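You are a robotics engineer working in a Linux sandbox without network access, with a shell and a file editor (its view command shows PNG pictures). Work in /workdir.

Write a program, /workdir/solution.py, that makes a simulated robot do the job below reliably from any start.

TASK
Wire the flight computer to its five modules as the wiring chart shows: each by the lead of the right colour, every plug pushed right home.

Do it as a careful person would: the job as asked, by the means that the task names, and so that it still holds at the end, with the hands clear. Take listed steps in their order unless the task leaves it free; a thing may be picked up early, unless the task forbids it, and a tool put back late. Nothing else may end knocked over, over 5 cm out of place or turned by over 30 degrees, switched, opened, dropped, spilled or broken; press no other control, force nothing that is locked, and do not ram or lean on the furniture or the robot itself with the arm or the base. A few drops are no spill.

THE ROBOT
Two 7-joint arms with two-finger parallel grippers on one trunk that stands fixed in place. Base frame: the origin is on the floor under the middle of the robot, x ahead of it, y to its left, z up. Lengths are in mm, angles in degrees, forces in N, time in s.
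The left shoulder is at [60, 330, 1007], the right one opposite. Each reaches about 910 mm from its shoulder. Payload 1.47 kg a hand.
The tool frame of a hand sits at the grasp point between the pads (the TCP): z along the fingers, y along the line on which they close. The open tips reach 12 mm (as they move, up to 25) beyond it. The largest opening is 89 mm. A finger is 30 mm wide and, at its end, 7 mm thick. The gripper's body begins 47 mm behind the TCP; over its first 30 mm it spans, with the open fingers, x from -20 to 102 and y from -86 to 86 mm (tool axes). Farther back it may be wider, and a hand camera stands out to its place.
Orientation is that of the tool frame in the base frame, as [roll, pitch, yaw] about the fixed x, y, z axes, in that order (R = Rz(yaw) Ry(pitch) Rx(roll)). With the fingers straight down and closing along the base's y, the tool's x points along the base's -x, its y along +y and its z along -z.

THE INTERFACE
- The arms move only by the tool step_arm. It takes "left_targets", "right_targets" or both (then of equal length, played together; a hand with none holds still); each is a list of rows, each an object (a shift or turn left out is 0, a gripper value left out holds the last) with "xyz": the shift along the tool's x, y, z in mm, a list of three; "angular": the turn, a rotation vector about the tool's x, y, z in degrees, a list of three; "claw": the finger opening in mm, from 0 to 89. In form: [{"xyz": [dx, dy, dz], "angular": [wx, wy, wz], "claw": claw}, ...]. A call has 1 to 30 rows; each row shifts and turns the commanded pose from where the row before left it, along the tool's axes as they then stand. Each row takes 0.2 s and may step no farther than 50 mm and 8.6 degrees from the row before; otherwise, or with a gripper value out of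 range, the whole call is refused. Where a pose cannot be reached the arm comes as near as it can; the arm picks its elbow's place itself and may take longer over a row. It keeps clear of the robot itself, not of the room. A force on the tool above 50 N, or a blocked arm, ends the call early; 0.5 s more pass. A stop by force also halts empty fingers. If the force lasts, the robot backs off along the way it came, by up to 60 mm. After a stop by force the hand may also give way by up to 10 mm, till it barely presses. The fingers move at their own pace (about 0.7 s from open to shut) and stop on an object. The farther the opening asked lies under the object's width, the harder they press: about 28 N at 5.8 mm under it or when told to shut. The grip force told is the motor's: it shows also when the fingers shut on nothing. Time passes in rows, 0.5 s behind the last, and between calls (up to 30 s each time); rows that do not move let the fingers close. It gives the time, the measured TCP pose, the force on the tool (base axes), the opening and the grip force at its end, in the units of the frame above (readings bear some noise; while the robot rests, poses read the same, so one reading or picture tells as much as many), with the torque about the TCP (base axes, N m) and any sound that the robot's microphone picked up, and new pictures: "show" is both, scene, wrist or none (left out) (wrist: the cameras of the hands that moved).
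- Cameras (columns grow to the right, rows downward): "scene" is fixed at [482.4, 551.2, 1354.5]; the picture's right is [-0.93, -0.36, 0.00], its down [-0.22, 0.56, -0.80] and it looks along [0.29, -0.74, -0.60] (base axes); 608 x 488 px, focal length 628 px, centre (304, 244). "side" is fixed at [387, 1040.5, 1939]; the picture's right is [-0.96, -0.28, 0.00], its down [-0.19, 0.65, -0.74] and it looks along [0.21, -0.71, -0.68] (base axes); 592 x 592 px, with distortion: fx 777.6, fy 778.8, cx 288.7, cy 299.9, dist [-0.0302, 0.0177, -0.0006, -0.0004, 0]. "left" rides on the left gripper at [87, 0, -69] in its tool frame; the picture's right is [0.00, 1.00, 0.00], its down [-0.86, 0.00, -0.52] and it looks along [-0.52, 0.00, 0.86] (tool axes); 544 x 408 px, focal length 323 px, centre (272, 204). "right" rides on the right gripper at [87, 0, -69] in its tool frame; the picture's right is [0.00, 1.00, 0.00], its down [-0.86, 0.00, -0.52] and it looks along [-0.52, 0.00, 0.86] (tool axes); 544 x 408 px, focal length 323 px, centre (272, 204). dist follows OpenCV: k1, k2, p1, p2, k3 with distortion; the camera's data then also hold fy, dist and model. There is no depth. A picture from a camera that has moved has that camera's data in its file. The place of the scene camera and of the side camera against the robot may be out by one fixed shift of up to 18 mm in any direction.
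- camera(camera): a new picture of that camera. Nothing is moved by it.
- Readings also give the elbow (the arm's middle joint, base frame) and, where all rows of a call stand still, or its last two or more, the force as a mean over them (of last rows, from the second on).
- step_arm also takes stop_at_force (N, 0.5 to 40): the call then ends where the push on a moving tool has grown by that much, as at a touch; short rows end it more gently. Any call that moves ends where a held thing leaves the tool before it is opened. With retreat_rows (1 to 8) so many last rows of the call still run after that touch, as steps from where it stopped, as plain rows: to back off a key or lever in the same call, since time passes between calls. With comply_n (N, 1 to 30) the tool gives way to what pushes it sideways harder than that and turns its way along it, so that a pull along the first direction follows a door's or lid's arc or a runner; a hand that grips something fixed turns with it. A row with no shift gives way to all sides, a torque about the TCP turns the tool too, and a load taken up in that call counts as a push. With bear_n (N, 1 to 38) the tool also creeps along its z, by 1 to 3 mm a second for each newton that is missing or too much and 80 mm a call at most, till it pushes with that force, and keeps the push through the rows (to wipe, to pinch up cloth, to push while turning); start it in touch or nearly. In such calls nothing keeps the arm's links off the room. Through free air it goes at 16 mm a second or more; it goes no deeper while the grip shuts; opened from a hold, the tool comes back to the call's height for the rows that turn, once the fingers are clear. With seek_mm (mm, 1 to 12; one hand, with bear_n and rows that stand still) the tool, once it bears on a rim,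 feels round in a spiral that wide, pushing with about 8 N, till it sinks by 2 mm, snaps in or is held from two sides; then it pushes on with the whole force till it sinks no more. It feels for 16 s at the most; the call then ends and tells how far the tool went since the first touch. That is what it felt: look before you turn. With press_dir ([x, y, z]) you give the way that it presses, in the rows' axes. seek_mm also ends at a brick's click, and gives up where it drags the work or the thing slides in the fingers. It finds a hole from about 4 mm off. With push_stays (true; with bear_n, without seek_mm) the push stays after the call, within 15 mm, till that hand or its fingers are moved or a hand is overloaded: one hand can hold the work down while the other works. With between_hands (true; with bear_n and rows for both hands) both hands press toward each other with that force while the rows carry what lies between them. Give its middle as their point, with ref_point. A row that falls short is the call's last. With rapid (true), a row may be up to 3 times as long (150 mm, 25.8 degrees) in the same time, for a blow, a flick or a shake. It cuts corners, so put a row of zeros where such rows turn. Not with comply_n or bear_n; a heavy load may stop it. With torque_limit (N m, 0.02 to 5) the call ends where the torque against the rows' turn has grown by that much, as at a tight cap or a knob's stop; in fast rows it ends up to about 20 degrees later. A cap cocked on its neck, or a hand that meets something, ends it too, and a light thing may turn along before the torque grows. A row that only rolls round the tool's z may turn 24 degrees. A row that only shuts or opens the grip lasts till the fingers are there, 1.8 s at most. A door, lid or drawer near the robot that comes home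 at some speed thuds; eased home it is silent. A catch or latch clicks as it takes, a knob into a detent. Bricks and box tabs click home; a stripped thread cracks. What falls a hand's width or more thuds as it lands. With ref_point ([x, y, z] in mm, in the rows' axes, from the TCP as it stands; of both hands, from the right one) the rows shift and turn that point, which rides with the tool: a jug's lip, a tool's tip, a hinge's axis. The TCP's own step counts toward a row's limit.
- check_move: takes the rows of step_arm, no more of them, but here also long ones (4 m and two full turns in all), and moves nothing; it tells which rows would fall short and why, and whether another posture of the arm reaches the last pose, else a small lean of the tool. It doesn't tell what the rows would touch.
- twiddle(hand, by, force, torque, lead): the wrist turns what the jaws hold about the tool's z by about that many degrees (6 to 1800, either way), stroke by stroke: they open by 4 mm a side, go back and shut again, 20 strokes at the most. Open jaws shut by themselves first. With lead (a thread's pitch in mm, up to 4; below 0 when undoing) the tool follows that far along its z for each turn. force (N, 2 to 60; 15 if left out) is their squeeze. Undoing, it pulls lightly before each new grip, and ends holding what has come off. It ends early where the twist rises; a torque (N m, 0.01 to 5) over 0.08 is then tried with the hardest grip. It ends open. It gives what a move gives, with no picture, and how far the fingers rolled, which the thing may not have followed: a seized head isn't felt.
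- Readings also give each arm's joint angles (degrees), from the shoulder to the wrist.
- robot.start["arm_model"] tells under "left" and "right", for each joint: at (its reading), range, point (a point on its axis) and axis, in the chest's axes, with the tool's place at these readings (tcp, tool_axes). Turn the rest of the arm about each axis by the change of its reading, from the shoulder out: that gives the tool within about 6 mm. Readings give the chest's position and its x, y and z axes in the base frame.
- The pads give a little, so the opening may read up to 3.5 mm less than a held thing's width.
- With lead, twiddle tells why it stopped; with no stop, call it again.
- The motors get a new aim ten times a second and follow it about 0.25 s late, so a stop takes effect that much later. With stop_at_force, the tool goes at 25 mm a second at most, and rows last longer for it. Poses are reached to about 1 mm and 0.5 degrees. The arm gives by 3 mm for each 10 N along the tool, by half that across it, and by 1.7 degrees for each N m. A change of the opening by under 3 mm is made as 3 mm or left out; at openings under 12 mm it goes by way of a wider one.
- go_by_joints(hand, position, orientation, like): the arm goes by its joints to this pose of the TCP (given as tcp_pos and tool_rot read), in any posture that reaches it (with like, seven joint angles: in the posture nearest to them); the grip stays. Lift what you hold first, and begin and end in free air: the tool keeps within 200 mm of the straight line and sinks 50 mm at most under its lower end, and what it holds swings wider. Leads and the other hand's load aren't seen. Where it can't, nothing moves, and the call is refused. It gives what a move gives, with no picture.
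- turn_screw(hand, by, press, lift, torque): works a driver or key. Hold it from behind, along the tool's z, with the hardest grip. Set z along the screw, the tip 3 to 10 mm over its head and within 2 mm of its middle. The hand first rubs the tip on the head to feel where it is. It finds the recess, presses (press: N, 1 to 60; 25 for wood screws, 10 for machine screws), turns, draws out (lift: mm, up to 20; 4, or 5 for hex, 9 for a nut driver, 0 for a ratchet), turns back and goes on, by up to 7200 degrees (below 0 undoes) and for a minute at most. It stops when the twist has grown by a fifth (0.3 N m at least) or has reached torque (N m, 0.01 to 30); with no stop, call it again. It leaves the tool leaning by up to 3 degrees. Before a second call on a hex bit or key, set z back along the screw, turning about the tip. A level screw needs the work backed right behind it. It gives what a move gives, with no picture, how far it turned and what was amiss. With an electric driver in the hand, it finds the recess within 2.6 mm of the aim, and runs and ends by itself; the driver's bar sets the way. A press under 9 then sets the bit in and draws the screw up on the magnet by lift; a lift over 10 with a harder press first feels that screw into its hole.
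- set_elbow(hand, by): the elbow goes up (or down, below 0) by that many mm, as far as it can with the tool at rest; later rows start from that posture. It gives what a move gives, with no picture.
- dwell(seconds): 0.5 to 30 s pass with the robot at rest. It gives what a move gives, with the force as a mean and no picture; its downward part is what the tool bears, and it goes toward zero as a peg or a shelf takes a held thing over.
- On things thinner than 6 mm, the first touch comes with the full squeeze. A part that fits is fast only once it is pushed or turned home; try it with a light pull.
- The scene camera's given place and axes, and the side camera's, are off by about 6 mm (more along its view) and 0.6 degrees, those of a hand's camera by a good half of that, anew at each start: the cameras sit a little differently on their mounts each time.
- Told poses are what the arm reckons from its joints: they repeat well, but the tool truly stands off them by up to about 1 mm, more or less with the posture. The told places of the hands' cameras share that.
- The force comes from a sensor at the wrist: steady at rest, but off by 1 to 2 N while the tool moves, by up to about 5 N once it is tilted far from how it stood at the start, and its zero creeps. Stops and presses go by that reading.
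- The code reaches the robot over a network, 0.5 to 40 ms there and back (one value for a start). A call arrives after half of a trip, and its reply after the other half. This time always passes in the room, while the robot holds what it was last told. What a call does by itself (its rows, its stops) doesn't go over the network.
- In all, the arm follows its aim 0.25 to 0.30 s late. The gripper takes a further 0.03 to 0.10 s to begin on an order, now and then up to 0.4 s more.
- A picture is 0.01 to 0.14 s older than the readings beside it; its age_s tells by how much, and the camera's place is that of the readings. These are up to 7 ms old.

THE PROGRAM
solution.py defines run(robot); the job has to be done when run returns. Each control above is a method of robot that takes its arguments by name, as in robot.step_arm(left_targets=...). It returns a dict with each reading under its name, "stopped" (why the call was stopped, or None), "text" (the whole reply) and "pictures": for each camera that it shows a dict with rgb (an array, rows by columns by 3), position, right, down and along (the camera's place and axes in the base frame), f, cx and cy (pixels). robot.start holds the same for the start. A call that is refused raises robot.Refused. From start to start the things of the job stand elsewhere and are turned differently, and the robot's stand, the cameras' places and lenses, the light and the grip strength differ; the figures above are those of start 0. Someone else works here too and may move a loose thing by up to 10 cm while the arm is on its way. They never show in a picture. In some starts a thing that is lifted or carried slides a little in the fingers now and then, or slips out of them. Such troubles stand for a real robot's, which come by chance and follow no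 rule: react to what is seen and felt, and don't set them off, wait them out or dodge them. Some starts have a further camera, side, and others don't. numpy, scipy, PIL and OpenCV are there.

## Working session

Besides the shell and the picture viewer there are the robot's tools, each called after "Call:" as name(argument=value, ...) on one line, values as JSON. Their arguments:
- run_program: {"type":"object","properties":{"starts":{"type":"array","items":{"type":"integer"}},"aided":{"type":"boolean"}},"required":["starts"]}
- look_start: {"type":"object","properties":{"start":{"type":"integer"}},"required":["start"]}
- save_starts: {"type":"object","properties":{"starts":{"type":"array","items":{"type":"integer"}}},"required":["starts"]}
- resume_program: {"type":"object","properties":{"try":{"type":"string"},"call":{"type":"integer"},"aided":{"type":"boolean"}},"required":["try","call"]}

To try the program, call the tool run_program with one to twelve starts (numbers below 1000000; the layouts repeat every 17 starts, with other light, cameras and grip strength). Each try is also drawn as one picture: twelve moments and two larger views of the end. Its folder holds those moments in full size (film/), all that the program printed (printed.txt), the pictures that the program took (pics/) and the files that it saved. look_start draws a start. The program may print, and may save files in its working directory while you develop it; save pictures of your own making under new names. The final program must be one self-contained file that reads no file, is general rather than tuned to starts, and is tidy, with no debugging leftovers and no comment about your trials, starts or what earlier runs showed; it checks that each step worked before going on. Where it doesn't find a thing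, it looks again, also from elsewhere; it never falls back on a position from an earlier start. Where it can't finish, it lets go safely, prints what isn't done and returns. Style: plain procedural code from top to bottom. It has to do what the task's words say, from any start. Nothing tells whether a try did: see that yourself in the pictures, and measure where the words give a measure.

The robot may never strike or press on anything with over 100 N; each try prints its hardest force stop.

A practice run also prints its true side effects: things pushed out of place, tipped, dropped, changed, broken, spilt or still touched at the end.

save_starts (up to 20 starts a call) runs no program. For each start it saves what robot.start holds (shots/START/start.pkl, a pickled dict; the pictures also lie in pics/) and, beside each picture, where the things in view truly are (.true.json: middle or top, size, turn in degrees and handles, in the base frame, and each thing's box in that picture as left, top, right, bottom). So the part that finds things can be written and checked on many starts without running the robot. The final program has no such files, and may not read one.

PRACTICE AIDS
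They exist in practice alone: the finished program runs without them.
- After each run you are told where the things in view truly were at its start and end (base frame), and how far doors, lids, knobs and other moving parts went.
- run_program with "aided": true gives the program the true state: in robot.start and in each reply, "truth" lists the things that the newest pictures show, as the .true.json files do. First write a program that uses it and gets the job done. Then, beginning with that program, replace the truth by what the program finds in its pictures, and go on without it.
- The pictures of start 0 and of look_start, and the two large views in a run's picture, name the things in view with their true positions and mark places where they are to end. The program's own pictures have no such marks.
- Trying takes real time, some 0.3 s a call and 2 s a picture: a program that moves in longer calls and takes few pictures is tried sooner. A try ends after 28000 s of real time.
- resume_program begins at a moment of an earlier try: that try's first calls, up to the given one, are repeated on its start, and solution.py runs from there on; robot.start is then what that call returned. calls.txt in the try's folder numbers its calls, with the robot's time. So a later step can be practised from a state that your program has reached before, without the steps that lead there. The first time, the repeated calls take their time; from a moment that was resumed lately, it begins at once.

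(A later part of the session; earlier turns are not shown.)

```bash
cd /workdir; cat src/a_base.py src/b_arm.py
```

```text
"""Wire the flight computer to its five modules as the chart on the wall shows.

Lengths are in mm, angles in degrees. A pose is a point and a 3 x 3 matrix whose
columns are the axes. A plug's pose is the middle of its body, with z towards the cord.
"""
import itertools

import cv2
import numpy as np
from scipy import ndimage
from scipy.spatial.transform import Rotation

X, Y, Z = np.eye(3)
HANDS = ("left", "right")
OTHER = {"left": "right", "right": "left"}
SIDE = {"left": 1, "right": -1}
UPRIGHT = np.diag([1.0, -1.0, -1.0])    # fingers down, camera on the far side
CAMERA = np.array([86.8, 0.0, -69.2])   # the hand camera in the tool frame
CAMERA_TILT = 31.1
FINGER_END = 24.5                       # how far the shut fingers reach beyond the TCP
BENCH_HEIGHT = 740.0                    # where the search for the bench top begins
MODULE_HEIGHT = 29.0
BENCH_DEPTH = 335.0                     # from the row of sockets to the wall
HANG = np.array([63.0, 0.0, -315.0])    # where a lead's free plug hangs, roughly, from the one that is held
CORD = 3.4                              # the thickness of a cord
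SHIFTS = (0, 45, -45)                   # by how much the viewpoints are moved for a second and a third look
PARKED = np.array([0.0, 0, 0, 110, 0, 70, 0])       # an arm's joints, roughly, while it waits

# The kinds of plug: the body's measures (thin, wide, long) and the length of the metal tip.
KINDS = {"round": {"body": (12, 12, 27), "tip": 14}, "square": {"body": (13, 15.5, 27), "tip": 13},
         "flat": {"body": (10, 17, 27), "tip": 9}}
MOUTHS = {(4.4, 4.4): "round", (6.4, 6.4): "round", (13, 9): "square", (13, 5.6): "flat"}

NOW = {}        # the newest readings
ARMS = {}       # the arms' geometry
BENCH = {}      # what has been measured of the bench


# ---------------------------------------------------------------- geometry

def unit(v):
    v = np.asarray(v, float)
    return v / np.linalg.norm(v, axis=-1, keepdims=True)


def turn(axis, degrees):
    return Rotation.from_rotvec(unit(axis) * np.radians(degrees)).as_matrix()


def angle_between(R0, R1):
    return np.degrees(Rotation.from_matrix(R0.T @ R1).magnitude())


def frame(x, z):
    """Axes with this z, and with x as near to the given one as can be."""
    z = unit(z)
    y = unit(np.cross(z, x))
    return np.column_stack([np.cross(y, z), y, z])


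def search(score, start, spread, rounds, count):
    """The parameters with the best score, by drawing ever closer round the best draws."""
    random = np.random.default_rng(0)
    middle, mix = np.array(start, float), np.diag(np.asarray(spread, float))
    best, best_score = middle, -np.inf
    for _ in range(rounds):
        draws = middle + random.standard_normal((count, len(middle))) @ mix.T
        draws[0], draws[1] = middle, best
        scores = score(draws)
        order = np.argsort(-scores)[:max(count // 8, 12)]
        best, best_score, middle = draws[order[0]], scores[order[0]], draws[order].mean(0)
        mix = np.linalg.cholesky(0.8 * np.cov(draws[order].T) + 0.25 * mix @ mix.T)
    return best, best_score


# ---------------------------------------------------------------- the arms

# Balls that cover a hand from its knuckles to its flange: x, y, z in the tool frame, radius.
HAND_BALLS = np.array([
    [0, -30, -35, 18], [0, 30, -35, 18], [0, -45, -75, 28], [0, 45, -75, 28],
    [0, -35, -110, 32], [0, 35, -110, 32], [0, 0, -160, 42], [-42, -15, -108, 24],
    [-42, 15, -108, 24], [103, 0, -84, 24], [65, 0, -125, 14]], float)
SEEDS = np.array([[0, 25, 0, 100, q5, q6, q7] for q5, q6 in ((0, 60), (0, -60), (-100, 70), (100, 70))
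                  for q7 in (-120, 0, 120)], float)


def load_arms(start):
    chest = np.array(start["chest position"], float)
    for hand in HANDS:
        model = start["arm_model"][hand]
        u, _, vt = np.linalg.svd(np.array(model["tool_axes"], float).T)
        ARMS[hand] = {"at": np.array(model["at"], float), "range": np.array(model["range"], float),
                      "axis": unit(model["axis"]), "point": np.array(model["point"], float) + chest,
                      "tcp": np.array(model["tcp"], float) + chest, "axes": u @ vt}


def forward(hand, q):
    """Tool poses, joint points and joint axes for rows of joint angles."""
    arm, q = ARMS[hand], np.atleast_2d(q)
    R, shift = np.tile(np.eye(3), (len(q), 1, 1)), np.zeros((len(q), 3))
    points, axes = np.empty((2, len(q), 7, 3))
    for j, (point, axis) in enumerate(zip(arm["point"], arm["axis"])):
        points[:, j], axes[:, j] = R @ point + shift, R @ axis
        K, a = np.cross(np.eye(3), axis), np.radians(q[:, j] - arm["at"][j])[:, None, None]
        R = R @ (np.eye(3) + np.sin(a) * K + (1 - np.cos(a)) * (K @ K))
        shift = points[:, j] - R @ point
    return R @ arm["tcp"] + shift, R @ arm["axes"], points, axes


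def inverse(hand, p, R, q, steps=36, stiffness=1.0):
    """Joint angles near the rows of q that reach the pose, and which of them do."""
    low, high = ARMS[hand]["range"].T
    q = rest = np.array(np.atleast_2d(q), float)
    for step in range(steps):
        tcp, axes, points, joint_axes = forward(hand, q)
        twist = Rotation.from_matrix(R @ axes.transpose(0, 2, 1)).as_rotvec()
        error = np.hstack([(p - tcp) / 250, twist * stiffness])
        Jt = np.concatenate([np.cross(joint_axes, tcp[:, None] - points) / 250, joint_axes * stiffness], 2)
        J, settling = Jt.transpose(0, 2, 1), step >= steps - 8
        Ji = Jt @ np.linalg.inv(J @ Jt + (1e-4 if settling else 1e-2) * np.eye(6))
        change = (Ji @ error[..., None])[..., 0]
        if not settling:
            pull = np.radians(0.2 * (rest - q) + np.maximum(low + 35 - q, 0) - np.maximum(q - high + 35, 0))
            change += pull - (Ji @ J @ pull[..., None])[..., 0]
        change /= np.maximum(1, 2 * np.abs(change).max(1))[:, None]
        q = np.clip(q + np.degrees(change), low + 2, high - 2)
    return q, np.linalg.norm(error, axis=1) < 0.004


def balls(hand, q):
    """Middles and radii of balls that cover the hand, the wrist and the forearm."""
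    tcp, R, points, _ = forward(hand, q)
    on_hand = tcp[:, None] + HAND_BALLS[:, :3] @ R.transpose(0, 2, 1)
    elbow, wrist, flange = points[:, 3], points[:, 5], tcp - 225 * R[:, :, 2]
    on_arm = np.stack([flange, wrist, (elbow + 2 * wrist) / 3, (2 * elbow + wrist) / 3, elbow], 1)
    return np.concatenate([on_hand, on_arm], 1), np.r_[HAND_BALLS[:, 3], 50, 58, 55, 60, 65]


def room_gap(hand, q):
    """The least distance from the arm to the bench, the modules and the room round them."""
    middles, radii = balls(hand, q)
    if "top" not in BENCH:
        return np.full(len(middles), 100.0)
    x, y, z = middles.transpose(2, 0, 1)
    beside_row = np.maximum(np.abs(x - BENCH["row_x"] + 15) - 45, 0)
    beside_bench = np.maximum(BENCH["row_y"][1] + 70 - y, 0)
    gaps = [z - BENCH["table"], np.hypot(beside_row, np.maximum(z - BENCH["top"], 0)), BENCH["wall"] - x,
            y - BENCH["row_y"][0] + 250, np.hypot(beside_bench, np.maximum(z - BENCH["table"] - 70, 0))]
    return (np.min(gaps, 0) - radii).min(1)


def arm_gap(hand, q, other_q):
    """The least distance between this arm at each row of q and the other arm."""
    (mine, radii), (others, _) = balls(hand, q), balls(OTHER[hand], other_q)
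    return (np.linalg.norm(mine[:, :, None] - others[:, None], axis=3) - radii[:, None] - radii).min((1, 2))


def postures(hand, poses, since=None, bend=42):
    """For each pose the easiest joint angles and what they cost; the cost is infinite out of reach."""
    since = joints(hand) if since is None else since
    seeds = np.vstack([SEEDS, since])
    p, R = (np.repeat(np.array(part, float), len(seeds), 0) for part in zip(*poses))
    q, reached = inverse(hand, p, R, np.tile(seeds, (len(poses), 1)))
    low, high = ARMS[hand]["range"].T
    gap = room_gap(hand, q)
    cost = (np.maximum(35 - np.minimum(q - low, high - q), 0).sum(1) + 0.15 * np.abs(q[:, 2])
            + np.maximum(30 - np.abs(q[:, 5]), 0) + np.maximum(55 - q[:, 3], 0) + np.maximum(15 - gap, 0)
            + np.maximum(np.abs(q[:, [2, 4]]) - (45, 110), 0).sum(1) + 0.08 * np.abs(q - since).sum(1))
    cost = np.where(reached & (gap > 2) & (q[:, 3] > bend), cost, np.inf).reshape(len(poses), -1)
    best = np.arange(len(poses)), cost.argmin(1)
    return q.reshape(len(poses), -1, 7)[best], cost[best]


# ---------------------------------------------------------------- moving

class Trouble(Exception):
    """A step did not work out."""


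def call(robot, control, **arguments):
    reply = getattr(robot, control)(**arguments)
    NOW.update({key: value for key, value in reply.items() if key != "pictures"})
    return reply


def pose(hand):
    return (np.array(NOW[hand + "_tcp_pos"], float),
            Rotation.from_euler("xyz", NOW[hand + "_tool_rot"], degrees=True).as_matrix())


def joints(hand):
    return np.array(NOW[hand + "_joint angles"], float)


def opening(hand):
    return NOW[hand + "_opening"]


def force(hand):
    return np.array(NOW[hand + "_contact_force"], float)


def step(robot, hand, rows, **options):
    return call(robot, "step_arm", **{hand + "_targets": rows}, **options)


def set_claw(robot, hand, width):
    step(robot, hand, [{"claw": float(width)}])


def slide_hands(robot, goals, pace=25, **options):
    """Move one tool or both along straight lines to these poses, by at most pace mm a row."""
    moves = {hand: (pose(hand)[1], p - pose(hand)[0], Rotation.from_matrix(pose(hand)[1].T @ R).as_rotvec(True))
             for hand, (p, R) in goals.items()}
    count = max(max(np.linalg.norm(shift) / pace, np.linalg.norm(twist) / 6) for _, shift, twist in moves.values())
    count = int(np.clip(np.ceil(count), 1, 30))
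    for hand, (R, shift, twist) in moves.items():
        axes = R @ Rotation.from_rotvec(np.outer(np.arange(count) / count, twist), degrees=True).as_matrix()
        options[hand + "_targets"] = [{"xyz": row.tolist(), "angular": (twist / count).tolist()}
                                      for row in shift / count @ axes]
    if call(robot, "step_arm", **options)["stopped"]:
        raise Trouble(f"a move was stopped: {NOW['stopped']}")


def slide(robot, hand, p, R=None, pace=25, **options):
    slide_hands(robot, {hand: (p, pose(hand)[1] if R is None else R)}, pace, **options)


def is_at(hand, tool, distance, angle):
    return np.linalg.norm(pose(hand)[0] - tool[0]) < distance and angle_between(pose(hand)[1], tool[1]) < angle


def advance(robot, hand, tool):
    """Move the last stretch to a pose and meet it closely; False where something is in the way."""
    free = force(hand)
    try:
        for _ in range(3):
            slide(robot, hand, *tool, stop_at_force=8)
            if is_at(hand, tool, 0.7, 0.6) or np.linalg.norm(force(hand) - free) > 4:
                break
    except Trouble:
        return False
    return is_at(hand, tool, 2.5, 2.5)


def leaning(hand, p, R, like):
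    """The pose at p with the fingers pointing as much further outwards as it takes to reach it, and its posture."""
    across = np.cross(p - ARMS[hand]["point"][0], Z)
    for lean in range(0, 50, 7):
        q, reached = inverse(hand, p, turn(across, lean) @ R, like, 20)
        if reached[0] and q[0, 3] > 48:
            return p, turn(across, lean) @ R, q[0]
    raise Trouble(f"the {hand} hand cannot reach {np.round(p)}")


def route(hand, goal, stray):
    """Joint angles to pass through so that the TCP keeps near a straight line or an arch over it."""
    start = joints(hand)
    p0, p1 = forward(hand, [start, goal])[0]
    floor = min(10, *room_gap(hand, [start, goal])) - 1
    best, best_cost = None, np.inf
    for rise, legs in itertools.product((0, 50, 110), (1, 2, 3, 5)):
        share = np.linspace(0, 1, legs + 1)[:, None]
        line = p0 + share * (p1 - p0) + np.sin(np.pi * share) * rise * Z
        way = start + share * (goal - start)
        if legs > 1:
            way[1:-1] = inverse(hand, line[1:-1], forward(hand, way[1:-1])[1], way[1:-1], 8, 0.3)[0]
        path, wanted = (np.concatenate(np.linspace(v[:-1], v[1:], 8, axis=1)) for v in (way, line))
        strayed = np.linalg.norm(forward(hand, path)[0] - wanted, axis=1).max()
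        cost = (legs + rise / 40 + max(strayed - stray, 0) / 4 + max(floor - room_gap(hand, path).min(), 0) * 5
                + max(10 - arm_gap(hand, path, joints(OTHER[hand])).min(), 0) / 10
                + max(np.abs(np.diff(way, axis=0)).max() - 140, 0) / 10)
        if cost < best_cost:
            best, best_cost = way[1:], cost
        if best_cost < 2:
            break
    return best


def travel(robot, hand, p, R, like=None, stray=40):
    """Go by the joints to a pose in free air, in the posture nearest to like or else the easiest."""
    if like is None:
        q, cost = postures(hand, [(p, R)], bend=15)
        reached = np.isfinite(cost)
    else:
        q, reached = inverse(hand, p, R, like, 14)
    if not reached[0]:
        raise Trouble(f"the {hand} hand cannot reach {np.round(p)}")
    way = route(hand, q[0], stray)
    points, axes = forward(hand, way)[:2]
    points[-1], axes[-1] = p, R
    for point, tool, angles in zip(points, axes, way):
        try:
            call(robot, "go_by_joints", hand=hand, position=point.tolist(), like=angles.tolist(),
                 orientation=Rotation.from_matrix(tool).as_euler("xyz", degrees=True).tolist())
        except robot.Refused as refusal:
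            print(f'   !! refused {hand} {pose(hand)[0]} {joints(hand).round()} -> {point} {angles.round()} other {pose(OTHER[hand])[0]} gap {arm_gap(hand, np.linspace(joints(hand), angles, 8), joints(OTHER[hand])).round()} {refusal}')  #DBG
            slide(robot, hand, point, tool)
        if NOW["stopped"]:
            raise Trouble(f"a move was stopped: {NOW['stopped']}")
    if not is_at(hand, (p, R), 10, 10):
        raise Trouble(f"the {hand} hand did not get to {np.round(p)}")


def viewpoint(eye, pitch, yaw=0.0):
    """The tool pose that puts the camera at eye, looking pitch degrees ahead of straight down."""
    R = turn(Z, yaw) @ turn(Y, -pitch - CAMERA_TILT) @ UPRIGHT
    return np.asarray(eye, float) - R @ CAMERA, R
```

```bash
cd /workdir; cat src/f_hands.py | head -420
```

```text
# ---------------------------------------------------------------- gripping

# A grip is three numbers: how far the fingers' middle lies behind the middle of the plug's body,
# how far the hand leans towards the cord, and how far the TCP stays short of the plug's axis.
# A plug is plugged in with the "rear" grip, across its thin side. It is held out to be taken
# that way with the "front" grip, across its wide side. Any other grip only serves to "carry" it.
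GRIPS = {"front": (-19.5, 8.0, 14.0), "rear": (15.5, 21.0, 14.0)}
PICKS = [("front", -19.5, 0), ("front", -18.5, -12), ("front", -19.5, 12),
         ("carry", 0, 0), ("carry", -12, 0), ("carry", 12, 0), ("carry", 3, -15), ("carry", -3, 15),
         ("carry", 6, -30), ("carry", -6, 30)]
HELD = {}       # for each hand that holds a plug: what its grip is good for, and the grip


def grip_pose(plug, grip):
    """The tool pose for a grip that comes in along the x axis of the plug's pose."""
    (middle, axes), (behind, lean, depth) = plug, grip
    R = frame(axes[:, 2], axes @ turn(Y, lean) @ X)
    return middle + behind * axes[:, 2] - depth * R[:, 2], R


def gripped_plug(tool, grip):
    behind, lean, depth = grip
    axes = tool[1] @ turn(Y, lean) @ frame(Z, X)
    return tool[0] + depth * tool[1][:, 2] - behind * axes[:, 2], axes


def backed_off(tool, distance):
    return tool[0] - distance * tool[1][:, 2], tool[1]


def finger_points(tool, sides, backs, length=15):
    """Points across both fingers, so far from the middle line and so far back from their ends."""
    local = [[(x, side * y, FINGER_END - back) for x in np.linspace(-length, length, 13)
              for y in sides for side in (-1, 1)] for back in backs]
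    return tool[0] + np.array(local) @ tool[1].T


def headroom(tool, gap):
    """How far the hand, opened to this gap, stays above the bench and what is fixed on it."""
    rim = HAND_BALLS[:, None, :3] + HAND_BALLS[:, None, 3:] * np.vstack([np.eye(3), -np.eye(3)])
    points = np.vstack([*finger_points(tool, (4, gap / 2 + 7), (0, 15)), *(tool[0] + rim @ tool[1].T)])
    return (points[:, 2] - ground(points)).min()


def rise(robot, hand, height=170):
    """Lift the hand straight up until it is above the cords."""
    if pose(hand)[0][2] < BENCH["top"] + height - 10:
        slide(robot, hand, np.array([*pose(hand)[0][:2], BENCH["top"] + height]))


def park(robot, hand):
    place = np.array([420, SIDE[hand] * 380, BENCH_HEIGHT + 310])
    if np.linalg.norm(pose(hand)[0] - place) > 20:
        travel(robot, hand, place, UPRIGHT, like=PARKED, stray=80)


def let_go(robot, hand):
    HELD.pop(hand, None)
    set_claw(robot, hand, max(opening(hand), 24 + opening(hand) / 3))
    slide(robot, hand, *backed_off(pose(hand), 70))


def shut_on(robot, hand, use, grip):
    set_claw(robot, hand, 0)
    if opening(hand) < (2 if use == "carry" else 7):
        raise Trouble(f"the {hand} hand missed the lead")
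    HELD[hand] = {"use": use, "grip": grip, "hangs": (HANG, np.eye(3))}


def check_holds(lead):
    """Tell from the fingers' opening whether each hand still holds its plug, and holds it squarely."""
    for hand, hold in list(HELD.items()):
        if opening(hand) < 2:
            print(f"The {lead['colour']} lead has slipped out of the {hand} hand.")
            del HELD[hand]
        elif hold["use"] in GRIPS and not -1.2 < opening(hand) - lead["body"][hold["use"] == "front"] < 1.0:
            print(f'   !! askew {hand} {hold["use"]} {opening(hand)}')  #DBG
            hold["use"] = "carry"


def holds(hand):
    return HELD[hand]["use"] if hand in HELD else None


def confirm_hold(lead, hand):
    use = holds(hand)
    check_holds(lead)
    if holds(hand) != use:
        raise Trouble(f"the plug has shifted in the {hand} hand")


def held_out(hand, place, yaw, slope):
    """The pose of a plug that this hand holds at a place, its cord rising towards the other hand's side."""
    return np.asarray(place, float), turn(Z, -SIDE[hand] * yaw) @ turn(Y, -slope) @ frame(-Z, X)


def best_for_both(hand, options):
    """Of options (cost, this hand's pose, the other hand's pose), the best one's poses and postures."""
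    costs, mine, others = zip(*options)
    (q, effort), (other_q, other_effort) = postures(hand, mine, PARKED), postures(OTHER[hand], others, PARKED)
    costs = costs + effort + other_effort + 3 * np.maximum(-arm_gap(hand, q, other_q), 0)
    best = costs.argmin()
    if not np.isfinite(costs[best]):
        raise Trouble("there is no place that both hands reach")
    print(f'   both #{best} cost {costs[best]:.0f} {hand} {mine[best][0]} {q[best].round()} other {others[best][0]} {other_q[best].round()}')  #DBG
    return mine[best], q[best], others[best], other_q[best]


# ---------------------------------------------------------------- picking a lead up

def ways_to_pick(lead, plugs, cords, views):
    """Grips that suit the lead's plugs, or pieces of its cord: cost, use, grip, pose, and the width to be held."""
    for middle, axes in plugs:
        behind_plug = middle * (1, 1, 0) + plan_grid(np.arange(48.0, 61, 3), np.arange(-9.0, 10), 0) @ frame(axes[:, 2], Z).T
        kinked = 1 - clutter(views, behind_plug + (BENCH["table"] + 2) * Z, (lead["colour"],)).any(1).mean()
        print(f'   kinked {kinked:.1f}')  #DBG
        for (use, behind, lean), swing in itertools.product(PICKS, (0, -8, 8, *range(30, 331, 30))):
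            plug = middle, frame(-Z + 0.05 * X, axes[:, 2]) @ turn(Z, swing)
            roll = np.degrees(np.arccos(min(abs(axes[:, 0] @ plug[1][:, 0]), 1)))
            askew = min(roll, 90 - roll) if lead["kind"] == "round" or use == "carry" else roll
            cost = 0.6 * askew + (45 + abs(behind) if use == "carry" else -45 * kinked)     # let the straight end hang
            yield cost, use, (behind, lean), plug, lead["body"][1]
    for cord, lean in itertools.product(cords, (0, -10, -20)):
        yield 45, "carry", (0, lean), cord, CORD


def choose_pick(lead, plugs, cords, views):
    """The best way to take the lead: hand, use, grip, the pose of what is gripped, its width, the arm's posture."""
    options = {hand: [] for hand in HANDS}
    for cost, use, (behind, lean), plug, width in ways_to_pick(lead, plugs, cords, views):
        tool = grip_pose(plug, (behind, lean, 14))
        depths = (depth for depth in np.arange(14, 30 if width == CORD else 23.6, 0.5)
                  if headroom(backed_off(tool, depth - 14), width + 14) > 1.2)
        depth = next(depths, None) if tool[1][2, 2] < -0.25 else None
        if depth is not None:
            tool = backed_off(tool, depth - 14)
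            fingers = finger_points(tool, width / 2 + np.arange(4, 17, 2), (2, 5, 8, 12, 16, 20), 18)
            blocked = clutter(views + lead["overview"], fingers).mean(1)
            again = sum(np.exp(-(np.linalg.norm(tool[0] - place) / 25) ** 2) for place in lead["tried"])
            cost += (80 * np.tanh(40 * blocked[:3].max()) + 300 * blocked.max() + 15 * (1 + tool[1][2, 2])
                     + 5 * np.clip(depth - 20.5, 0, 4) + 0.4 * abs(lean) + 70 * again)
            for hand in HANDS if use == "carry" else [lead["helper"]]:
                options[hand].append((cost + 25 * (hand != lead["helper"]), tool, (hand, use, (behind, lean, depth), plug, width)))
    best, best_cost = None, np.inf
    for hand in HANDS:
        cheapest = sorted(options[hand], key=lambda option: option[0])[:100]
        qs, efforts = postures(hand, [tool for _, tool, _ in cheapest], PARKED) if cheapest else ([], [])
        for (cost, tool, choice), q, effort in zip(cheapest, qs, efforts):
            if cost + 0.3 * effort < best_cost and inverse(hand, *backed_off(tool, 60), q, 14)[1][0]:
                best, best_cost = (*choice, q), cost + 0.3 * effort
    if best is None:
        raise Trouble("the lead cannot be reached")
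    print(f'   choice {best[0]} {best[1]} {np.array(best[2])} at {best[3][0]} width {best[4]} cost {best_cost:.0f} way {best[3][1][:, 0].round(2).tolist()} q {best[5].round()}')  #DBG
    return best


def look_again(robot, hand, lead, views, plug):
    """One more picture from just before the plug; its pose, if it is still where it was."""
    views = views + [snapshot(robot, hand)] * 2
    scores = [colour_score(view, lead["colour"]) for view in views]
    middle, axes, _ = refine_plug(views, scores, lead, *plug, (1, 3, 15), 0.9)
    print(f'   relook {middle - plug[0]} tail {axes[:, 2].round(2).tolist()} share {shown_share(views[-1:], scores[-1:], lead, middle, axes):.2f}', truth_error(lead, middle, axes))  #DBG
    if shown_share(views[-1:], scores[-1:], lead, middle, axes) < 0.4:
        raise Trouble("the plug is no longer where it was")
    return middle, frame(plug[1][:, 0], axes[:, 2])


def pick_up(robot, lead, plugs, cords, views):
    """Take the lead off the bench, by a plug if that can be done."""
    hand, use, grip, plug, width, q = choose_pick(lead, plugs, cords, views)
    tool = grip_pose(plug, grip)
    lead["tried"].append(tool[0])
    park(robot, OTHER[hand])
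    set_claw(robot, hand, width + 14)
    hover, R = backed_off(tool, 22)
    # Coming in from behind pushes aside the leads that are plugged in and arch over the bench.
    beyond = hover + bool(BENCH["spans"]) * np.interp(hover[0] - BENCH["row_x"], (25, 30, 90, 160), (0, 70, 70, 0)) * X
    travel(robot, hand, *leaning(hand, beyond + 130 * Z, R, q))
    slide(robot, hand, *leaning(hand, beyond, R, q)[:2])
    slide(robot, hand, hover, R, pace=12)
    tool = grip_pose(plug if width == CORD else look_again(robot, hand, lead, views, plug), grip)
    short = next(d for d in np.arange(-1.5, 200, 0.25) if headroom(backed_off(tool, d), opening(hand)) > 1.2)
    tool = backed_off(tool, short)
    if short > 4 or not (advance(robot, hand, tool) or is_at(hand, tool, 3.5, 3)):
        print(f'   short {short} off {pose(hand)[0] - tool[0]} F {force(hand)}')  #DBG
        raise Trouble("there is no room for the fingers")
    if width == CORD:
        step(robot, hand, [{"xyz": [0, 0, 0.8]}] * 4, stop_at_force=3)
    shut_on(robot, hand, use, (*grip[:2], grip[2] + short))
    print(f'   shut {opening(hand)} F {force(hand)}')  #DBG
    slide(robot, hand, *leaning(hand, pose(hand)[0] + 130 * Z, tool[1], q)[:2])
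    in_hand(robot, hand, lead)  #DBG
    lead["tried"].clear()


def lift_lead(robot, hand, tool, q):
    """Draw the lead up off the bench, and take the hand to a pose high above it without setting it swinging."""
    for share in (0.8, 0.6, 0.4, 0.2, 0):
        above = tool[0] + share * np.minimum(pose(hand)[0] - tool[0], (50, np.inf, 0)) * (1, 1, 0.1)
        posture, reached = inverse(hand, above, tool[1], q, 20)
        if reached[0] and posture[0, 3] > 45:
            break
    travel(robot, hand, above, tool[1], like=posture[0])
    slide(robot, hand, *tool, pace=10)


def lay_down(robot, hand, lead):
    """Lay the lead out on the bench, its held end on a free place where the helping hand can pick it up well."""
    others, options = tuple(colour for colour in TINTS if colour != lead["colour"]), []
    on_edge = opening(hand) > 7 and abs(opening(hand) - lead["body"][1]) > 1.2
    grip = (60, *HELD[hand]["grip"][1:]) if opening(hand) < 7 else HELD[hand]["grip"]
    patch = np.concatenate([plan_grid(np.arange(-50, 31, 3), np.arange(-42, 43, 3), z) for z in (3, 10, 30, 55)])
    weights = np.exp(-((patch[..., 0] + 12) / 35) ** 2 - (patch[..., 1] / 28) ** 2 - patch[..., 2] / 40)
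    for x, y, yaw in itertools.product((90, 115, 140), range(-400, 300, 20), range(-90, 91, 30)):
        place = np.array([BENCH["row_x"] + x, y, BENCH["table"]])
        middle, axes = held_out(hand, place + 28 * Z, yaw, 0)
        far = np.clip(place + 250 * axes[:, 2], (0, BENCH["row_y"][0] - 40, 0), (BENCH["row_x"] + 190, BENCH["row_y"][1] - 20, np.inf))
        crowd = (clutter(lead["overview"], place + patch @ frame(axes[:, 2], Z).T, others) * weights).sum() / weights.sum()
        if BENCH["row_y"][0] < y < BENCH["row_y"][1] - 20 and min(SIDE[hand] * y, SIDE[lead["helper"]] * y) > -110:
            options.append((1500 * crowd - (far - place) @ axes[:, 2] / 10 - x / 5,
                            grip_pose((middle, axes @ turn(Z, SIDE[hand] * 50 * on_edge)), grip),
                            grip_pose((place + 6 * Z, axes), (-19.5, 0, 20)),
                            grip_pose(held_out(hand, far - HANG[0] * axes[:, 2] + 440 * Z, yaw, 50), HELD[hand]["grip"])))
    costs, tools, picks, highs = zip(*options)
    (q, effort), (high_q, high_effort) = postures(hand, tools, PARKED), postures(hand, highs, PARKED)
    costs = costs + 0.3 * (effort + high_effort + postures(lead["helper"], picks, PARKED)[1])
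    best = costs.argmin()
    if not np.isfinite(costs[best]):
        raise Trouble("there is no place to lay the lead down")
    print(f'   lay {hand} {tools[best][0]} from {highs[best][0]} x {tools[best][1][:, 0].round(2).tolist()} cost {costs[best]:.0f} effort {effort[best]:.0f} {high_effort[best]:.0f} edge {on_edge} q {high_q[best].round()} {q[best].round()}')  #DBG
    park(robot, OTHER[hand])
    lift_lead(robot, hand, highs[best], high_q[best])
    travel(robot, hand, *leaning(hand, tools[best][0] + 70 * Z, tools[best][1], q[best]), stray=30)
    advance(robot, hand, tools[best])
    if holds(hand) == "failed":       # the other end may serve better
        lead["tried"].append(picks[best][0])
    let_go(robot, hand)
    rise(robot, hand)


# ---------------------------------------------------------------- from hand to hand

def ways_in(lead, axes):
    """The directions from which a plug that is turned like these axes can be given the rear grip."""
    return [axes @ turn(Z, angle) @ Y for angle in range(0, 360, 90 if lead["kind"] == "round" else 180)]


def awkwardness(way):
    """How much too steep or too flat a hand must stand to come in this way; the camera would push the cord aside."""
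    return max(-way[2] - 0.12, way[2] - 0.3, 0)


def plan_hang(lead):
    """Where the lead is held up so that its free plug can be taken: both hands' poses and postures."""
    hand, options = lead["helper"], []
    wish, (offset, axes) = lead["sockets"][0]["at"][1] + SIDE[hand] * 170, HELD[hand]["hangs"]
    for y, yaw, height in itertools.product(wish + np.arange(-40, 81, 40), range(-25, 96, 20), (150, 180)):
        hanging, heading = np.array([BENCH["row_x"] + 75, y, BENCH["top"] + height]), turn(Z, -SIDE[hand] * yaw)
        tool = grip_pose(held_out(hand, hanging - heading @ offset, yaw, 55), HELD[hand]["grip"])
        for way in ways_in(lead, heading @ axes):
            if way[0] > 0.4 and SIDE[hand] * way[1] > -0.2:
                cost = (abs(y - wish) / 8 + abs(yaw - 75) / 3 + height / 6 + 30 * (1 - way[0])
                        + 40 * max(way @ heading[:, 0], 0) + 1000 * awkwardness(way))
                options.append((cost, tool, grip_pose((hanging, frame(way, Z)), GRIPS["rear"])))
    return best_for_both(hand, options)


def still_picture(robot, hand, lead):
    """A picture taken once the hanging plug has stopped swinging."""
    view = snapshot(robot, hand)
    for _ in range(25):
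        call(robot, "dwell", seconds=1.0)
        before, view = view, snapshot(robot, hand)
        moved = np.abs(colour_score(view, lead["colour"]) - colour_score(before, lead["colour"])) > 1.3
        print(f'   moved {moved.sum()}')  #DBG
        if moved.sum() < 40:
            break
    return view


def inspect_hanging(robot, lead):
    """Hold the lead up and look at its free plug: the pictures, the plug's pose, the planned grip and its posture."""
    helper, hand = lead["helper"], OTHER[lead["helper"]]
    hold, hold_q, take, q = plan_hang(lead)
    near, axes = gripped_plug(take, GRIPS["rear"])
    if not is_at(helper, hold, 5, 5):
        park(robot, hand)
        lift_lead(robot, helper, hold, hold_q)
    set_claw(robot, hand, 70)
    views, yaw = [], np.degrees(np.arctan2(axes[1, 0], axes[0, 0]))
    for side in (SIDE[hand], -SIDE[hand]):
        travel(robot, hand, *viewpoint(near + axes @ (-155, side * 75, 185), 35, yaw - side * 12), like=q)
        views.append(snapshot(robot, hand) if views else still_picture(robot, hand, lead))
    confirm_hold(lead, helper)
    return views, hanging_plug(views, lead, near, axes @ turn(Z, 90)), take, q


def take_hanging(robot, lead):
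    """Lift the lead with the helping hand, and take the plug that hangs from it with the other."""
    helper, hand = lead["helper"], OTHER[lead["helper"]]
    for last in (False, False, True):
        views, (middle, seen), take, q = inspect_hanging(robot, lead)
        near, axes = gripped_plug(take, GRIPS["rear"])
        way = max(ways_in(lead, seen), key=lambda way: way @ axes[:, 0])
        twist = np.degrees(np.arctan2(way @ axes[:, 1], way @ axes[:, 0]))
        print(f'   hangs {middle} off {middle - near} tail {seen[:, 2].round(2).tolist()} twist {twist:.0f} awk {awkwardness(way):.2f}', truth_error(lead, middle, seen))  #DBG
        if last or (abs(twist) < 47 and awkwardness(way) < 0.03 and np.linalg.norm(middle - near) < 70):
            break
        held, tool = gripped_plug(pose(helper), HELD[helper]["grip"])
        heading = frame(tool[:, 2], Z)
        HELD[helper]["hangs"] = heading.T @ (middle - held), heading.T @ seen
    if abs(twist) > 60:
        raise Trouble("the hanging plug faces away")
    way = turn(seen[:, 2], -np.clip(twist, -10, 10)) @ way      # the fingers turn the plug the rest of the way
    behind, lean, depth = GRIPS["rear"]
    tilt = -np.degrees(np.arcsin(way[2]))
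    grip = behind - 2, np.clip(np.clip(lean + tilt, 8, 25) - tilt, 15, 31), depth
    set_claw(robot, hand, lead["body"][1] + 18)
    travel(robot, hand, *backed_off(grip_pose((middle, frame(way, seen[:, 2])), grip), 50), like=q)
    middle, seen = look_again(robot, hand, lead, views, (middle, seen))
    if not advance(robot, hand, grip_pose((middle, frame(way, seen[:, 2])), grip)):
        raise Trouble("the hand did not get to the hanging plug")
    shut_on(robot, hand, "rear", grip)
    print(f'   shut {opening(hand)} F {force(hand)} lean {grip[1]:.0f}')  #DBG
    in_hand(robot, hand, lead)  #DBG
    travel(robot, hand, pose(hand)[0] + 10 * Z, take[1], like=q, stray=15)


def hang_again(robot, lead):
    """Bring the plug that is held badly back under the helping hand, and let it hang again."""
    helper, hand = lead["helper"], OTHER[lead["helper"]]
    hold, _, take, _ = plan_hang(lead)
    if not is_at(helper, hold, 5, 5):
        slide_hands(robot, {name: (pose(name)[0] + 100 * Z, pose(name)[1]) for name in HANDS})
        slide_hands(robot, {hand: (take[0] + 30 * Z, take[1]), helper: hold}, pace=15)
    advance(robot, hand, take)
    let_go(robot, hand)


def plan_pass(lead, giver):
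    """Where a plug is passed while the lead's other plug is in its module: both hands' poses and postures."""
    helper, module, options = lead["helper"], lead["sockets"][0]["at"], []
    grips = {hand: GRIPS["front" if hand == helper else "rear"] for hand in HANDS} | {giver: HELD[giver]["grip"]}
    for x, y, yaw, slope in itertools.product((45, 70), (190, 230), (55, 75), (40, 55)):
        middle, axes = held_out(helper, module + (x, SIDE[helper] * y, 165), yaw, slope)
        tools = {helper: grip_pose((middle, axes), grips[helper]),
                 OTHER[helper]: grip_pose((middle, axes @ turn(Z, SIDE[helper] * 90)), grips[OTHER[helper]])}
        options.append((-x / 4 - y / 4 - yaw / 2, tools[giver], tools[OTHER[giver]]))
    return best_for_both(giver, options)


def pass_plug(robot, giver, lead):
    """Let the other hand take the held plug by its free end, from a quarter turn further round."""
    taker, use = OTHER[giver], "rear" if giver == lead["helper"] else "front"
    give, give_q, take, take_q = plan_pass(lead, giver)
    if not is_at(giver, give, 5, 3):
        rise(robot, giver)
        travel(robot, giver, *give, like=give_q, stray=30)
    off = pose(giver)[1] @ give[1].T
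    take = pose(giver)[0] + off @ (take[0] - give[0]), off @ take[1]
    set_claw(robot, taker, 40)
    travel(robot, taker, *backed_off(take, 70), like=take_q)
    confirm_hold(lead, giver)
    in_hand(robot, giver, lead, taker)  #DBG
    if not advance(robot, taker, take):
        raise Trouble(f"the {taker} hand did not get to the plug")
    shut_on(robot, taker, use, GRIPS[use])
    print(f'   taken {opening(taker)} {opening(giver)} F {force(taker)}')  #DBG
    let_go(robot, giver)
    in_hand(robot, taker, lead)  #DBG
    park(robot, giver)


# ---------------------------------------------------------------- plugging

def grip_at(socket, hand, height, grip):
    """The tool pose that holds a plug so high above its seat; the hand cannot be turned quite level there."""
    axes = BENCH["axes"] @ turn(Y, max(18 - grip[1], 0))
    return grip_pose((socket.get(hand, socket["at"]) + (height - 10) * Z + 23.5 * axes[:, 2], axes), grip)


def push_home(robot, hand, R):
    """Feel the plug into the socket under it and push; whether it was heard to snap in."""
    down, start = (R.T @ -Z).tolist(), pose(hand)[0]
    t0 = NOW['time']  #DBG
    heard = step(robot, hand, [{}] * 3, bear_n=27, seek_mm=4, press_dir=down)["text"]
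    print(f"   seek {hand} snap {'snap' in heard} {NOW['time'] - t0:.1f}s went {pose(hand)[0] - start} turned {angle_between(pose(hand)[1], R):.1f} open {opening(hand)} F {force(hand)}", [l[-22:] for l in heard.split('\n') if 'went' in l])  #DBG
    if "snap" not in heard:     # a short tip can be in the socket without that being felt
        step(robot, hand, [{"xyz": (R.T @ ((start - pose(hand)[0]) * (1, 1, 0)) / 4).tolist()}] * 3)
        heard = step(robot, hand, [{}] * 10, bear_n=27, comply_n=4, press_dir=down)["text"]
        print(f"   !! push snap {'snap' in heard} went {pose(hand)[0] - start} F {force(hand)}")  #DBG
    return "snap" in heard


def plug_in(robot, lead, socket):
    """Bring the held plug over the socket and plug it in."""
    hand, helper = OTHER[lead["helper"]], lead["helper"]
    (start, R), ahead = grip_at(socket, hand, lead["tip"] + 5, HELD[hand]["grip"]), BENCH["axes"][:, 0]
    spanned = any(min(ys) < socket["at"][1] < max(ys) for ys in BENCH["spans"])
    side = -40 * ahead if spanned else 20 * ahead
    waiting = plan_pass(lead, helper)[0] if helper in HELD else None
    for height, lift in ((110, 110), (20, 0)):
        slide_hands(robot, {hand: (start + side + height * Z, R)}
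                    | ({helper: (waiting[0] + lift * Z, waiting[1])} if waiting else {}))
    slide(robot, hand, start + 10 * Z, R)
    confirm_hold(lead, hand)
    advance(robot, hand, (start, R))
    in_hand(robot, hand, lead)  #DBG
    if not push_home(robot, hand, R):
        HELD[hand]["use"] = "carry"
        slide(robot, hand, np.array([*pose(hand)[0][:2], start[2] + 40]), pace=8)
        raise Trouble("the plug did not snap in")
    lead["done"].append(socket)
    let_go(robot, hand)
    snapshot(robot, hand)  #DBG
    rise(robot, hand)
```

```bash
cd /workdir; sed -n 420,450p src/f_hands.py; cat src/g_job.py; cat src/x_dev.py; cat build.sh first.sh lg.sh ed.py
```

```text
def put_away(robot, hand):
    """Lower what the hand holds to the bench behind the sockets, and let it go."""
    rise(robot, hand, 110)
    for height in (pose(hand)[0][2], BENCH["top"] + 55):
        advance(robot, hand, (np.array([BENCH["row_x"] + 80, pose(hand)[0][1], height]), pose(hand)[1]))
    let_go(robot, hand)
    rise(robot, hand)
    park(robot, hand)


def unplug(robot, lead):
    """Take hold of the lead again by the plug that is in a socket, and draw that out."""
    hand = OTHER[lead["helper"]]
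    tool = grip_at(lead["done"][0], hand, 0, GRIPS["rear"])
    park(robot, lead["helper"])
    set_claw(robot, hand, lead["body"][0] + 14)
    travel(robot, hand, backed_off(tool, 70)[0] + 90 * Z, tool[1], like=postures(hand, [tool])[0][0])
    slide(robot, hand, *backed_off(tool, 70))
    if not advance(robot, hand, tool):
        raise Trouble("the hand did not get to the plug in its socket")
    lead["done"].clear()
    shut_on(robot, hand, "rear", GRIPS["rear"])
    slide(robot, hand, tool[0] + 25 * Z, pace=4)
    rise(robot, hand)


# ---------------------------------------------------------------- the job

def look_from(robot, hand, eye, pitch, yaw=0.0):
    travel(robot, hand, *viewpoint(eye, pitch, yaw))
    return snapshot(robot, hand)


def look_at_row(robot, shift):
    """Two pictures that show the whole row of sockets."""
    for hand in sorted(HANDS, key=lambda hand: abs(pose(hand)[0][1])):
        park(robot, hand)
        set_claw(robot, hand, 89)
    views = []
    for hand in HANDS:
        eye = 770 - abs(shift) / 2, SIDE[hand] * 160 - 100 + shift, BENCH_HEIGHT + 320
        views.append(look_from(robot, hand, eye, -CAMERA_TILT))
    park(robot, "right")
    return views


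def survey_bench(robot, shift):
    """Find the sockets and read the chart; the leads, each with its colour, kind and two sockets."""
    wide = look_at_row(robot, shift)
    for view in wide:
        calibrate([view])
        learn_bench_tone(view)
    rough, close = rough_sockets(wide), []
    for hand, view, ends in zip(HANDS, wide, ((0, 5), (3, 9))):
        first, last = (SIDE[hand] * max(SIDE[hand] * y, -120) for y in (rough[ends[0]][1] - 20, rough[ends[1]][1] + 20))
        for y in np.linspace(first, last, 4) + shift / 3:
            close.append(look_from(robot, hand, (rough[4][0] + 87, y, rough[4][2] + 150), -CAMERA_TILT))
        calibrate([view, *close[-4:]])
        if hand == "left":
            park(robot, hand)
    computer, modules = sort_sockets(measure_sockets(rough, wide, close))
    note_bench(computer, modules)
    BENCH["empty"] = shift, wide
    eye = BENCH["row_x"] + 20, np.mean(BENCH["row_y"]) - 100 + shift, BENCH["table"] + 410
    chart = read_chart(look_from(robot, "right", eye, 42, 10), modules)
    if any(socket["kind"] != modules[module]["kind"] for socket, (_, module) in zip(computer, chart)):
        raise Trouble("the chart joins sockets of different kinds")
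    leads = [dict(KINDS[socket["kind"]], kind=socket["kind"], colour=colour, sockets=[modules[module], socket],
                  helper="left" if modules[module]["at"][1] < socket["at"][1] else "right",
                  done=[], tried=[], searches=0)
             for socket, (colour, module) in zip(computer, chart)]
    return sorted(leads, key=lambda lead: abs(lead["sockets"][0]["at"][1] - lead["sockets"][1]["at"][1]))


def look_over_bench(robot, shift):
    """Pictures of the whole bench from above."""
    views = []
    for hand in HANDS:
        park(robot, OTHER[hand])
        set_claw(robot, hand, 89)
        eye = BENCH["row_x"] + 90 - abs(shift), np.mean(BENCH["row_y"]) + SIDE[hand] * 150 + shift, BENCH["table"] + 390
        views.append(look_from(robot, hand, eye, 0))
    return views


def find_lead(robot, lead):
    """The poses of the lead's loose plugs and of pieces of its cord, and the close pictures that show them."""
    count, lead["searches"] = lead["searches"], lead["searches"] + 1
    xs, ys = np.arange(*BENCH["x"], 3), np.arange(*BENCH["y"], 3)
    lead["overview"] = look_over_bench(robot, SHIFTS[count % len(SHIFTS)])
    places = [middle for middle, _ in loose_plugs(lead["overview"], lead, xs, ys)]
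    if not places or count % 4 == 3:        # go by the cord instead
        grid = plan_grid(xs, ys, BENCH["table"] + 2)
        cord = grid[clutter(lead["overview"], grid, (lead["colour"],)) & (ground(grid) < BENCH["table"] + 1)]
        places = sorted(cord, key=lambda place: abs(place[0] - BENCH["row_x"] - 130))[:1] or places
    if not places:
        raise Trouble("the lead is not in sight")
    first = min(places, key=lambda place: abs(place[0] - BENCH["row_x"] - 110)
                + 300 * any(np.linalg.norm(place - tried) < 45 for tried in lead["tried"]))
    near = np.mean([place for place in places if np.linalg.norm(place - first) < 80], 0)
    hand = "left" if near[1] > -60 else "right"
    park(robot, OTHER[hand])
    views = [look_from(robot, hand, (near[0] - 25, near[1] + offset, BENCH["table"] + 275), 0) for offset in (-90, 90)]
    plugs = loose_plugs(views, lead, near[0] + np.arange(-60, 61, 2.5), near[1] + np.arange(-70, 71, 2.5))
    for m, A in plugs: print(f'   seen {m} tail {A[:, 2].round(2).tolist()} thin {A[:, 0].round(2).tolist()}', truth_error(lead, m, A))  #DBG
    return plugs, cord_pieces(views, lead, [middle for middle, _ in plugs] or [near]), views


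def work_on(robot, lead):
    """Take the next step with this lead, going by what is plugged in and what the hands hold."""
    helper, plugger = lead["helper"], OTHER[lead["helper"]]
    state = holds(helper), holds(plugger)
    if "lost" in state:
        put_away(robot, plugger if plugger in HELD else helper)
    elif lead["done"]:
        if state[1] == "rear":
            plug_in(robot, lead, next(socket for socket in lead["sockets"] if socket is not lead["done"][0]))
        elif state[1] or state[0] == "front":
            pass_plug(robot, plugger if state[1] else helper, lead)
        elif state[0]:
            put_away(robot, helper)
        else:
            unplug(robot, lead)
    elif not HELD:
        pick_up(robot, lead, *find_lead(robot, lead))
    elif state == ("front", None):
        take_hanging(robot, lead)
    elif state == ("front", "rear"):
        plug_in(robot, lead, lead["sockets"][0])
    elif state == (None, "rear"):
        pass_plug(robot, plugger, lead)
    elif len(HELD) == 2:
        hang_again(robot, lead)
    else:
        lay_down(robot, helper if helper in HELD else plugger, lead)


def clear_idle_hands(robot):
    for hand in HANDS:
        if hand not in HELD and pose(hand)[0][0] > BENCH["row_x"] - 150:
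            let_go(robot, hand)
            rise(robot, hand)
            park(robot, hand)


def attempt(robot, work, *arguments):
    """What a step gives, or None where it did not work out."""
    try:
        return work(robot, *arguments) or True
    except (Trouble, robot.Refused) as trouble:
        print(f"Trouble: {trouble}")
        return None


def wire_lead(robot, lead):
    """Work on a lead until both its plugs are home; where steps keep failing, begin it afresh or leave it."""
    troubles = 0
    for _ in range(30):
        print(f"{NOW['time']:.0f}s call {CALLS[0]} pic {_N[0]} {lead['colour']} done {len(lead['done'])} L {holds('left')} R {holds('right')}")  #DBG
        stage = len(lead["done"]), bool(HELD)
        if not attempt(robot, work_on, lead):
            troubles += 1
            attempt(robot, clear_idle_hands)
        check_holds(lead)
        troubles *= stage == (len(lead["done"]), bool(HELD))
        if len(lead["done"]) == 2 or troubles > (8 if HELD else 4):
            break
        for hold in HELD.values() if troubles > 3 else ():
            hold["use"] = "lost" if troubles > 5 or lead["done"] else "failed"
    for hand in list(HELD):
        if not attempt(robot, put_away, hand) and hand in HELD:
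            attempt(robot, let_go, hand)
    if len(lead["done"]) == 2:
        BENCH["spans"].append([socket["at"][1] for socket in lead["done"]])


def check_sockets(robot, leads):
    """Look at the row again, and note which sockets still look as they did when they were empty."""
    shift, before = BENCH["empty"]
    pairs = list(zip(before, look_at_row(robot, shift)))
    for lead in leads:
        lead["done"] = [socket for socket in lead["done"] if not any(looks_empty(socket, *pair) for pair in pairs)]


def run(robot):
    NOW.update(robot.start)
    load_arms(robot.start)
    leads = next(filter(None, (attempt(robot, survey_bench, shift) for shift in SHIFTS)), [])
    for _ in range(4):
        unfinished = [lead for lead in leads if len(lead["done"]) < 2]
        for lead in unfinished:
            wire_lead(robot, lead)
        if unfinished:
            attempt(robot, check_sockets, leads)
    for hand in HANDS:
        attempt(robot, park, hand)
    if not leads:
        print("Not done: the sockets or the chart could not be made out, so nothing is wired.")
    for lead in leads:
        print(f"{'Done' if len(lead['done']) == 2 else 'Not done'}: the {lead['colour']} lead, "
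              f"with {len(lead['done'])} of its 2 plugs home.")
    report(robot)  #DBG


import pickle, builtins
_N=[0]; _snapshot=snapshot; CALLS=[0]; _call=call; TRUTH=[]
def call(robot,control,**a):
    r=_call(robot,control,**a); CALLS[0]+=1
    heard=[l for l in r['text'].split('\n') if l.startswith('heard')]
    if heard and 'snap' not in heard[0]: print('   !!',CALLS[0],heard)
    if r['stopped'] and 'it sank' not in r['stopped']: print('   !! stopped',CALLS[0],control,r['stopped'][:110])
    return r
def snapshot(robot,hand):
    v=_snapshot(robot,hand); d=dict(v); d['S']={k:w for k,w in NOW.items() if k not in('text','arm_model')}; d['mounts']=dict(MOUNTS)
    d['ctx']=dict(BENCH={k:(list(w) if k=='boxes' else w) for k,w in BENCH.items() if k!='empty'},BENCH_TONE=dict(BENCH_TONE),HELD=dict(HELD)); d['call']=CALLS[0]
    pickle.dump(d,open(f'p{_N[0]:03d}_{hand}.pkl','wb')); _N[0]+=1
    TRUTH[:]=NOW.get('truth',[])
    return v
def truth_error(lead,m,A):
    T=[t for t in TRUTH if t['name']==lead['colour']+' plug']
    if not T: return ''
    t=min(T,key=lambda t:np.linalg.norm(t['centre']-m)); tip={'red':10}.get(lead['colour'],lead['tip'])
    e=m-t['centre']-A[:,2]*(tip+13.5-(tip+38)/2)
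    return f"err {e} tilt {t.get('tilt')} yaw {t.get('yaw')} z {t.get('foot_top_z')}"
_SAID=set(); _log=open('log.txt','w')
def print(*a):
    builtins.print(*a,file=_log,flush=True)
    if not str(a[0]).startswith('  ') and 's call' not in str(a[0]) and not str(a[0]).startswith('Done') and str(a[0])[:50] not in _SAID: _SAID.add(str(a[0])[:50]); builtins.print(str(a[0])[:70])
np.set_printoptions(precision=1,suppress=True,linewidth=200)

def report(robot):
    call(robot,'camera',camera='scene')
    print('  END',[(t['name'][0],t['centre'],t.get('tilt')) for t in NOW.get('truth',[]) if 'plug' in t['name']])

def in_hand(robot,hand,lead,eye=None):
    snapshot(robot,eye or hand)
    m,A=gripped_plug(pose(hand),HELD[hand]['grip'])
    T=[t for t in TRUTH if t['name']==lead['colour']+' plug']
    if not T: return
    t=min(T,key=lambda t:np.linalg.norm(t['centre']-m)); tip={'red':10}.get(lead['colour'],lead['tip'])
    e=t['centre']+A[:,2]*(tip+13.5-(tip+38)/2)-m
    print(f"   in {hand} pic {_N[0]-1} off(way,side,tail) {A.T@e} tilt {t.get('tilt')} wanted {np.degrees(np.arccos(min(abs(A[2,2]),1))):.0f}")
#!/bin/bash
cd /workdir
if [ $# -eq 0 ]; then cat src/[a-w]_*.py | grep -v '#DBG' > solution.py
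else cat src/[a-w]_*.py $(for f in "$@"; do echo src/x_$f.py; done) > solution.py; fi
python -m pyflakes solution.py 2>/dev/null | head; true
#!/bin/bash
# first.sh run start from n : n blocks of the log, beginning one before the from-th troubled block
python - "$@" <<'Q'
import sys,re
run,s,k,n=sys.argv[1],sys.argv[2],int(sys.argv[3]),int(sys.argv[4])
B=re.split(r'\n(?=\d+s call)',open(f'/workdir/runs/{run}_start{s}/log.txt').read())
bad=[i for i,b in enumerate(B) if 'Trouble' in b or 'slipped' in b or 'askew' in b]
i=max(bad[k]-1,0) if k<100 else next(i for i,b in enumerate(B) if int(b.split('s')[0])>=k)
print('== start',s)
for b in B[i:i+n]:
    print('\n'.join(re.sub(r' q \[.*','',re.sub(r' +',' ',l)).replace('off(way,side,tail) ','')[:150] for l in b.split('\n') if l.strip() and not re.match(r' *(moved|both|kinked|socket)',l)))
Q
#!/bin/bash
# lg.sh run start : attempts that went wrong (and the one before), repeats dropped
python - "$@" <<'P'
import sys,re
run=sys.argv[1]
for s in sys.argv[2:]:
    t=open(f'/workdir/runs/{run}_start{s}/log.txt').read()
    print('== start',s); B=re.split(r'\n(?=\d+s call)',t); bad=['Trouble' in b or '!!' in b or 'slipped' in b for b in B]+[False]; said={}
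    for i,b in enumerate(B):
        if bad[i] or (bad[i+1] and 'snap False' in B[i+1]):
            key=re.sub(r'[-\d. ]','',b.strip().split('\n')[-1])[:50]; said[key]=said.get(key,0)+1
            if said[key]>2 and bad[i]: continue
            print('\n'.join(re.sub(r' +',' ',l).replace('off(way,side,tail) ','')[:150] for l in b.split('\n') if l.strip() and not re.match(r' *(moved|both|seen)',l)))
P
def sub(path, old, new, count=1):
    s=open(path).read(); assert old in s, (path, old[:60]); open(path,'w').write(s.replace(old,new,count))
def cut(path, start, end, new):
    s=open(path).read(); i=s.index(start); j=s.index(end,i) if end else len(s); open(path,'w').write(s[:i]+new+s[j:])
A,B,C,D,E,F,G=('src/'+n+'.py' for n in 'a_base b_arm c_see d_row e_plug f_hands g_job'.split())
```

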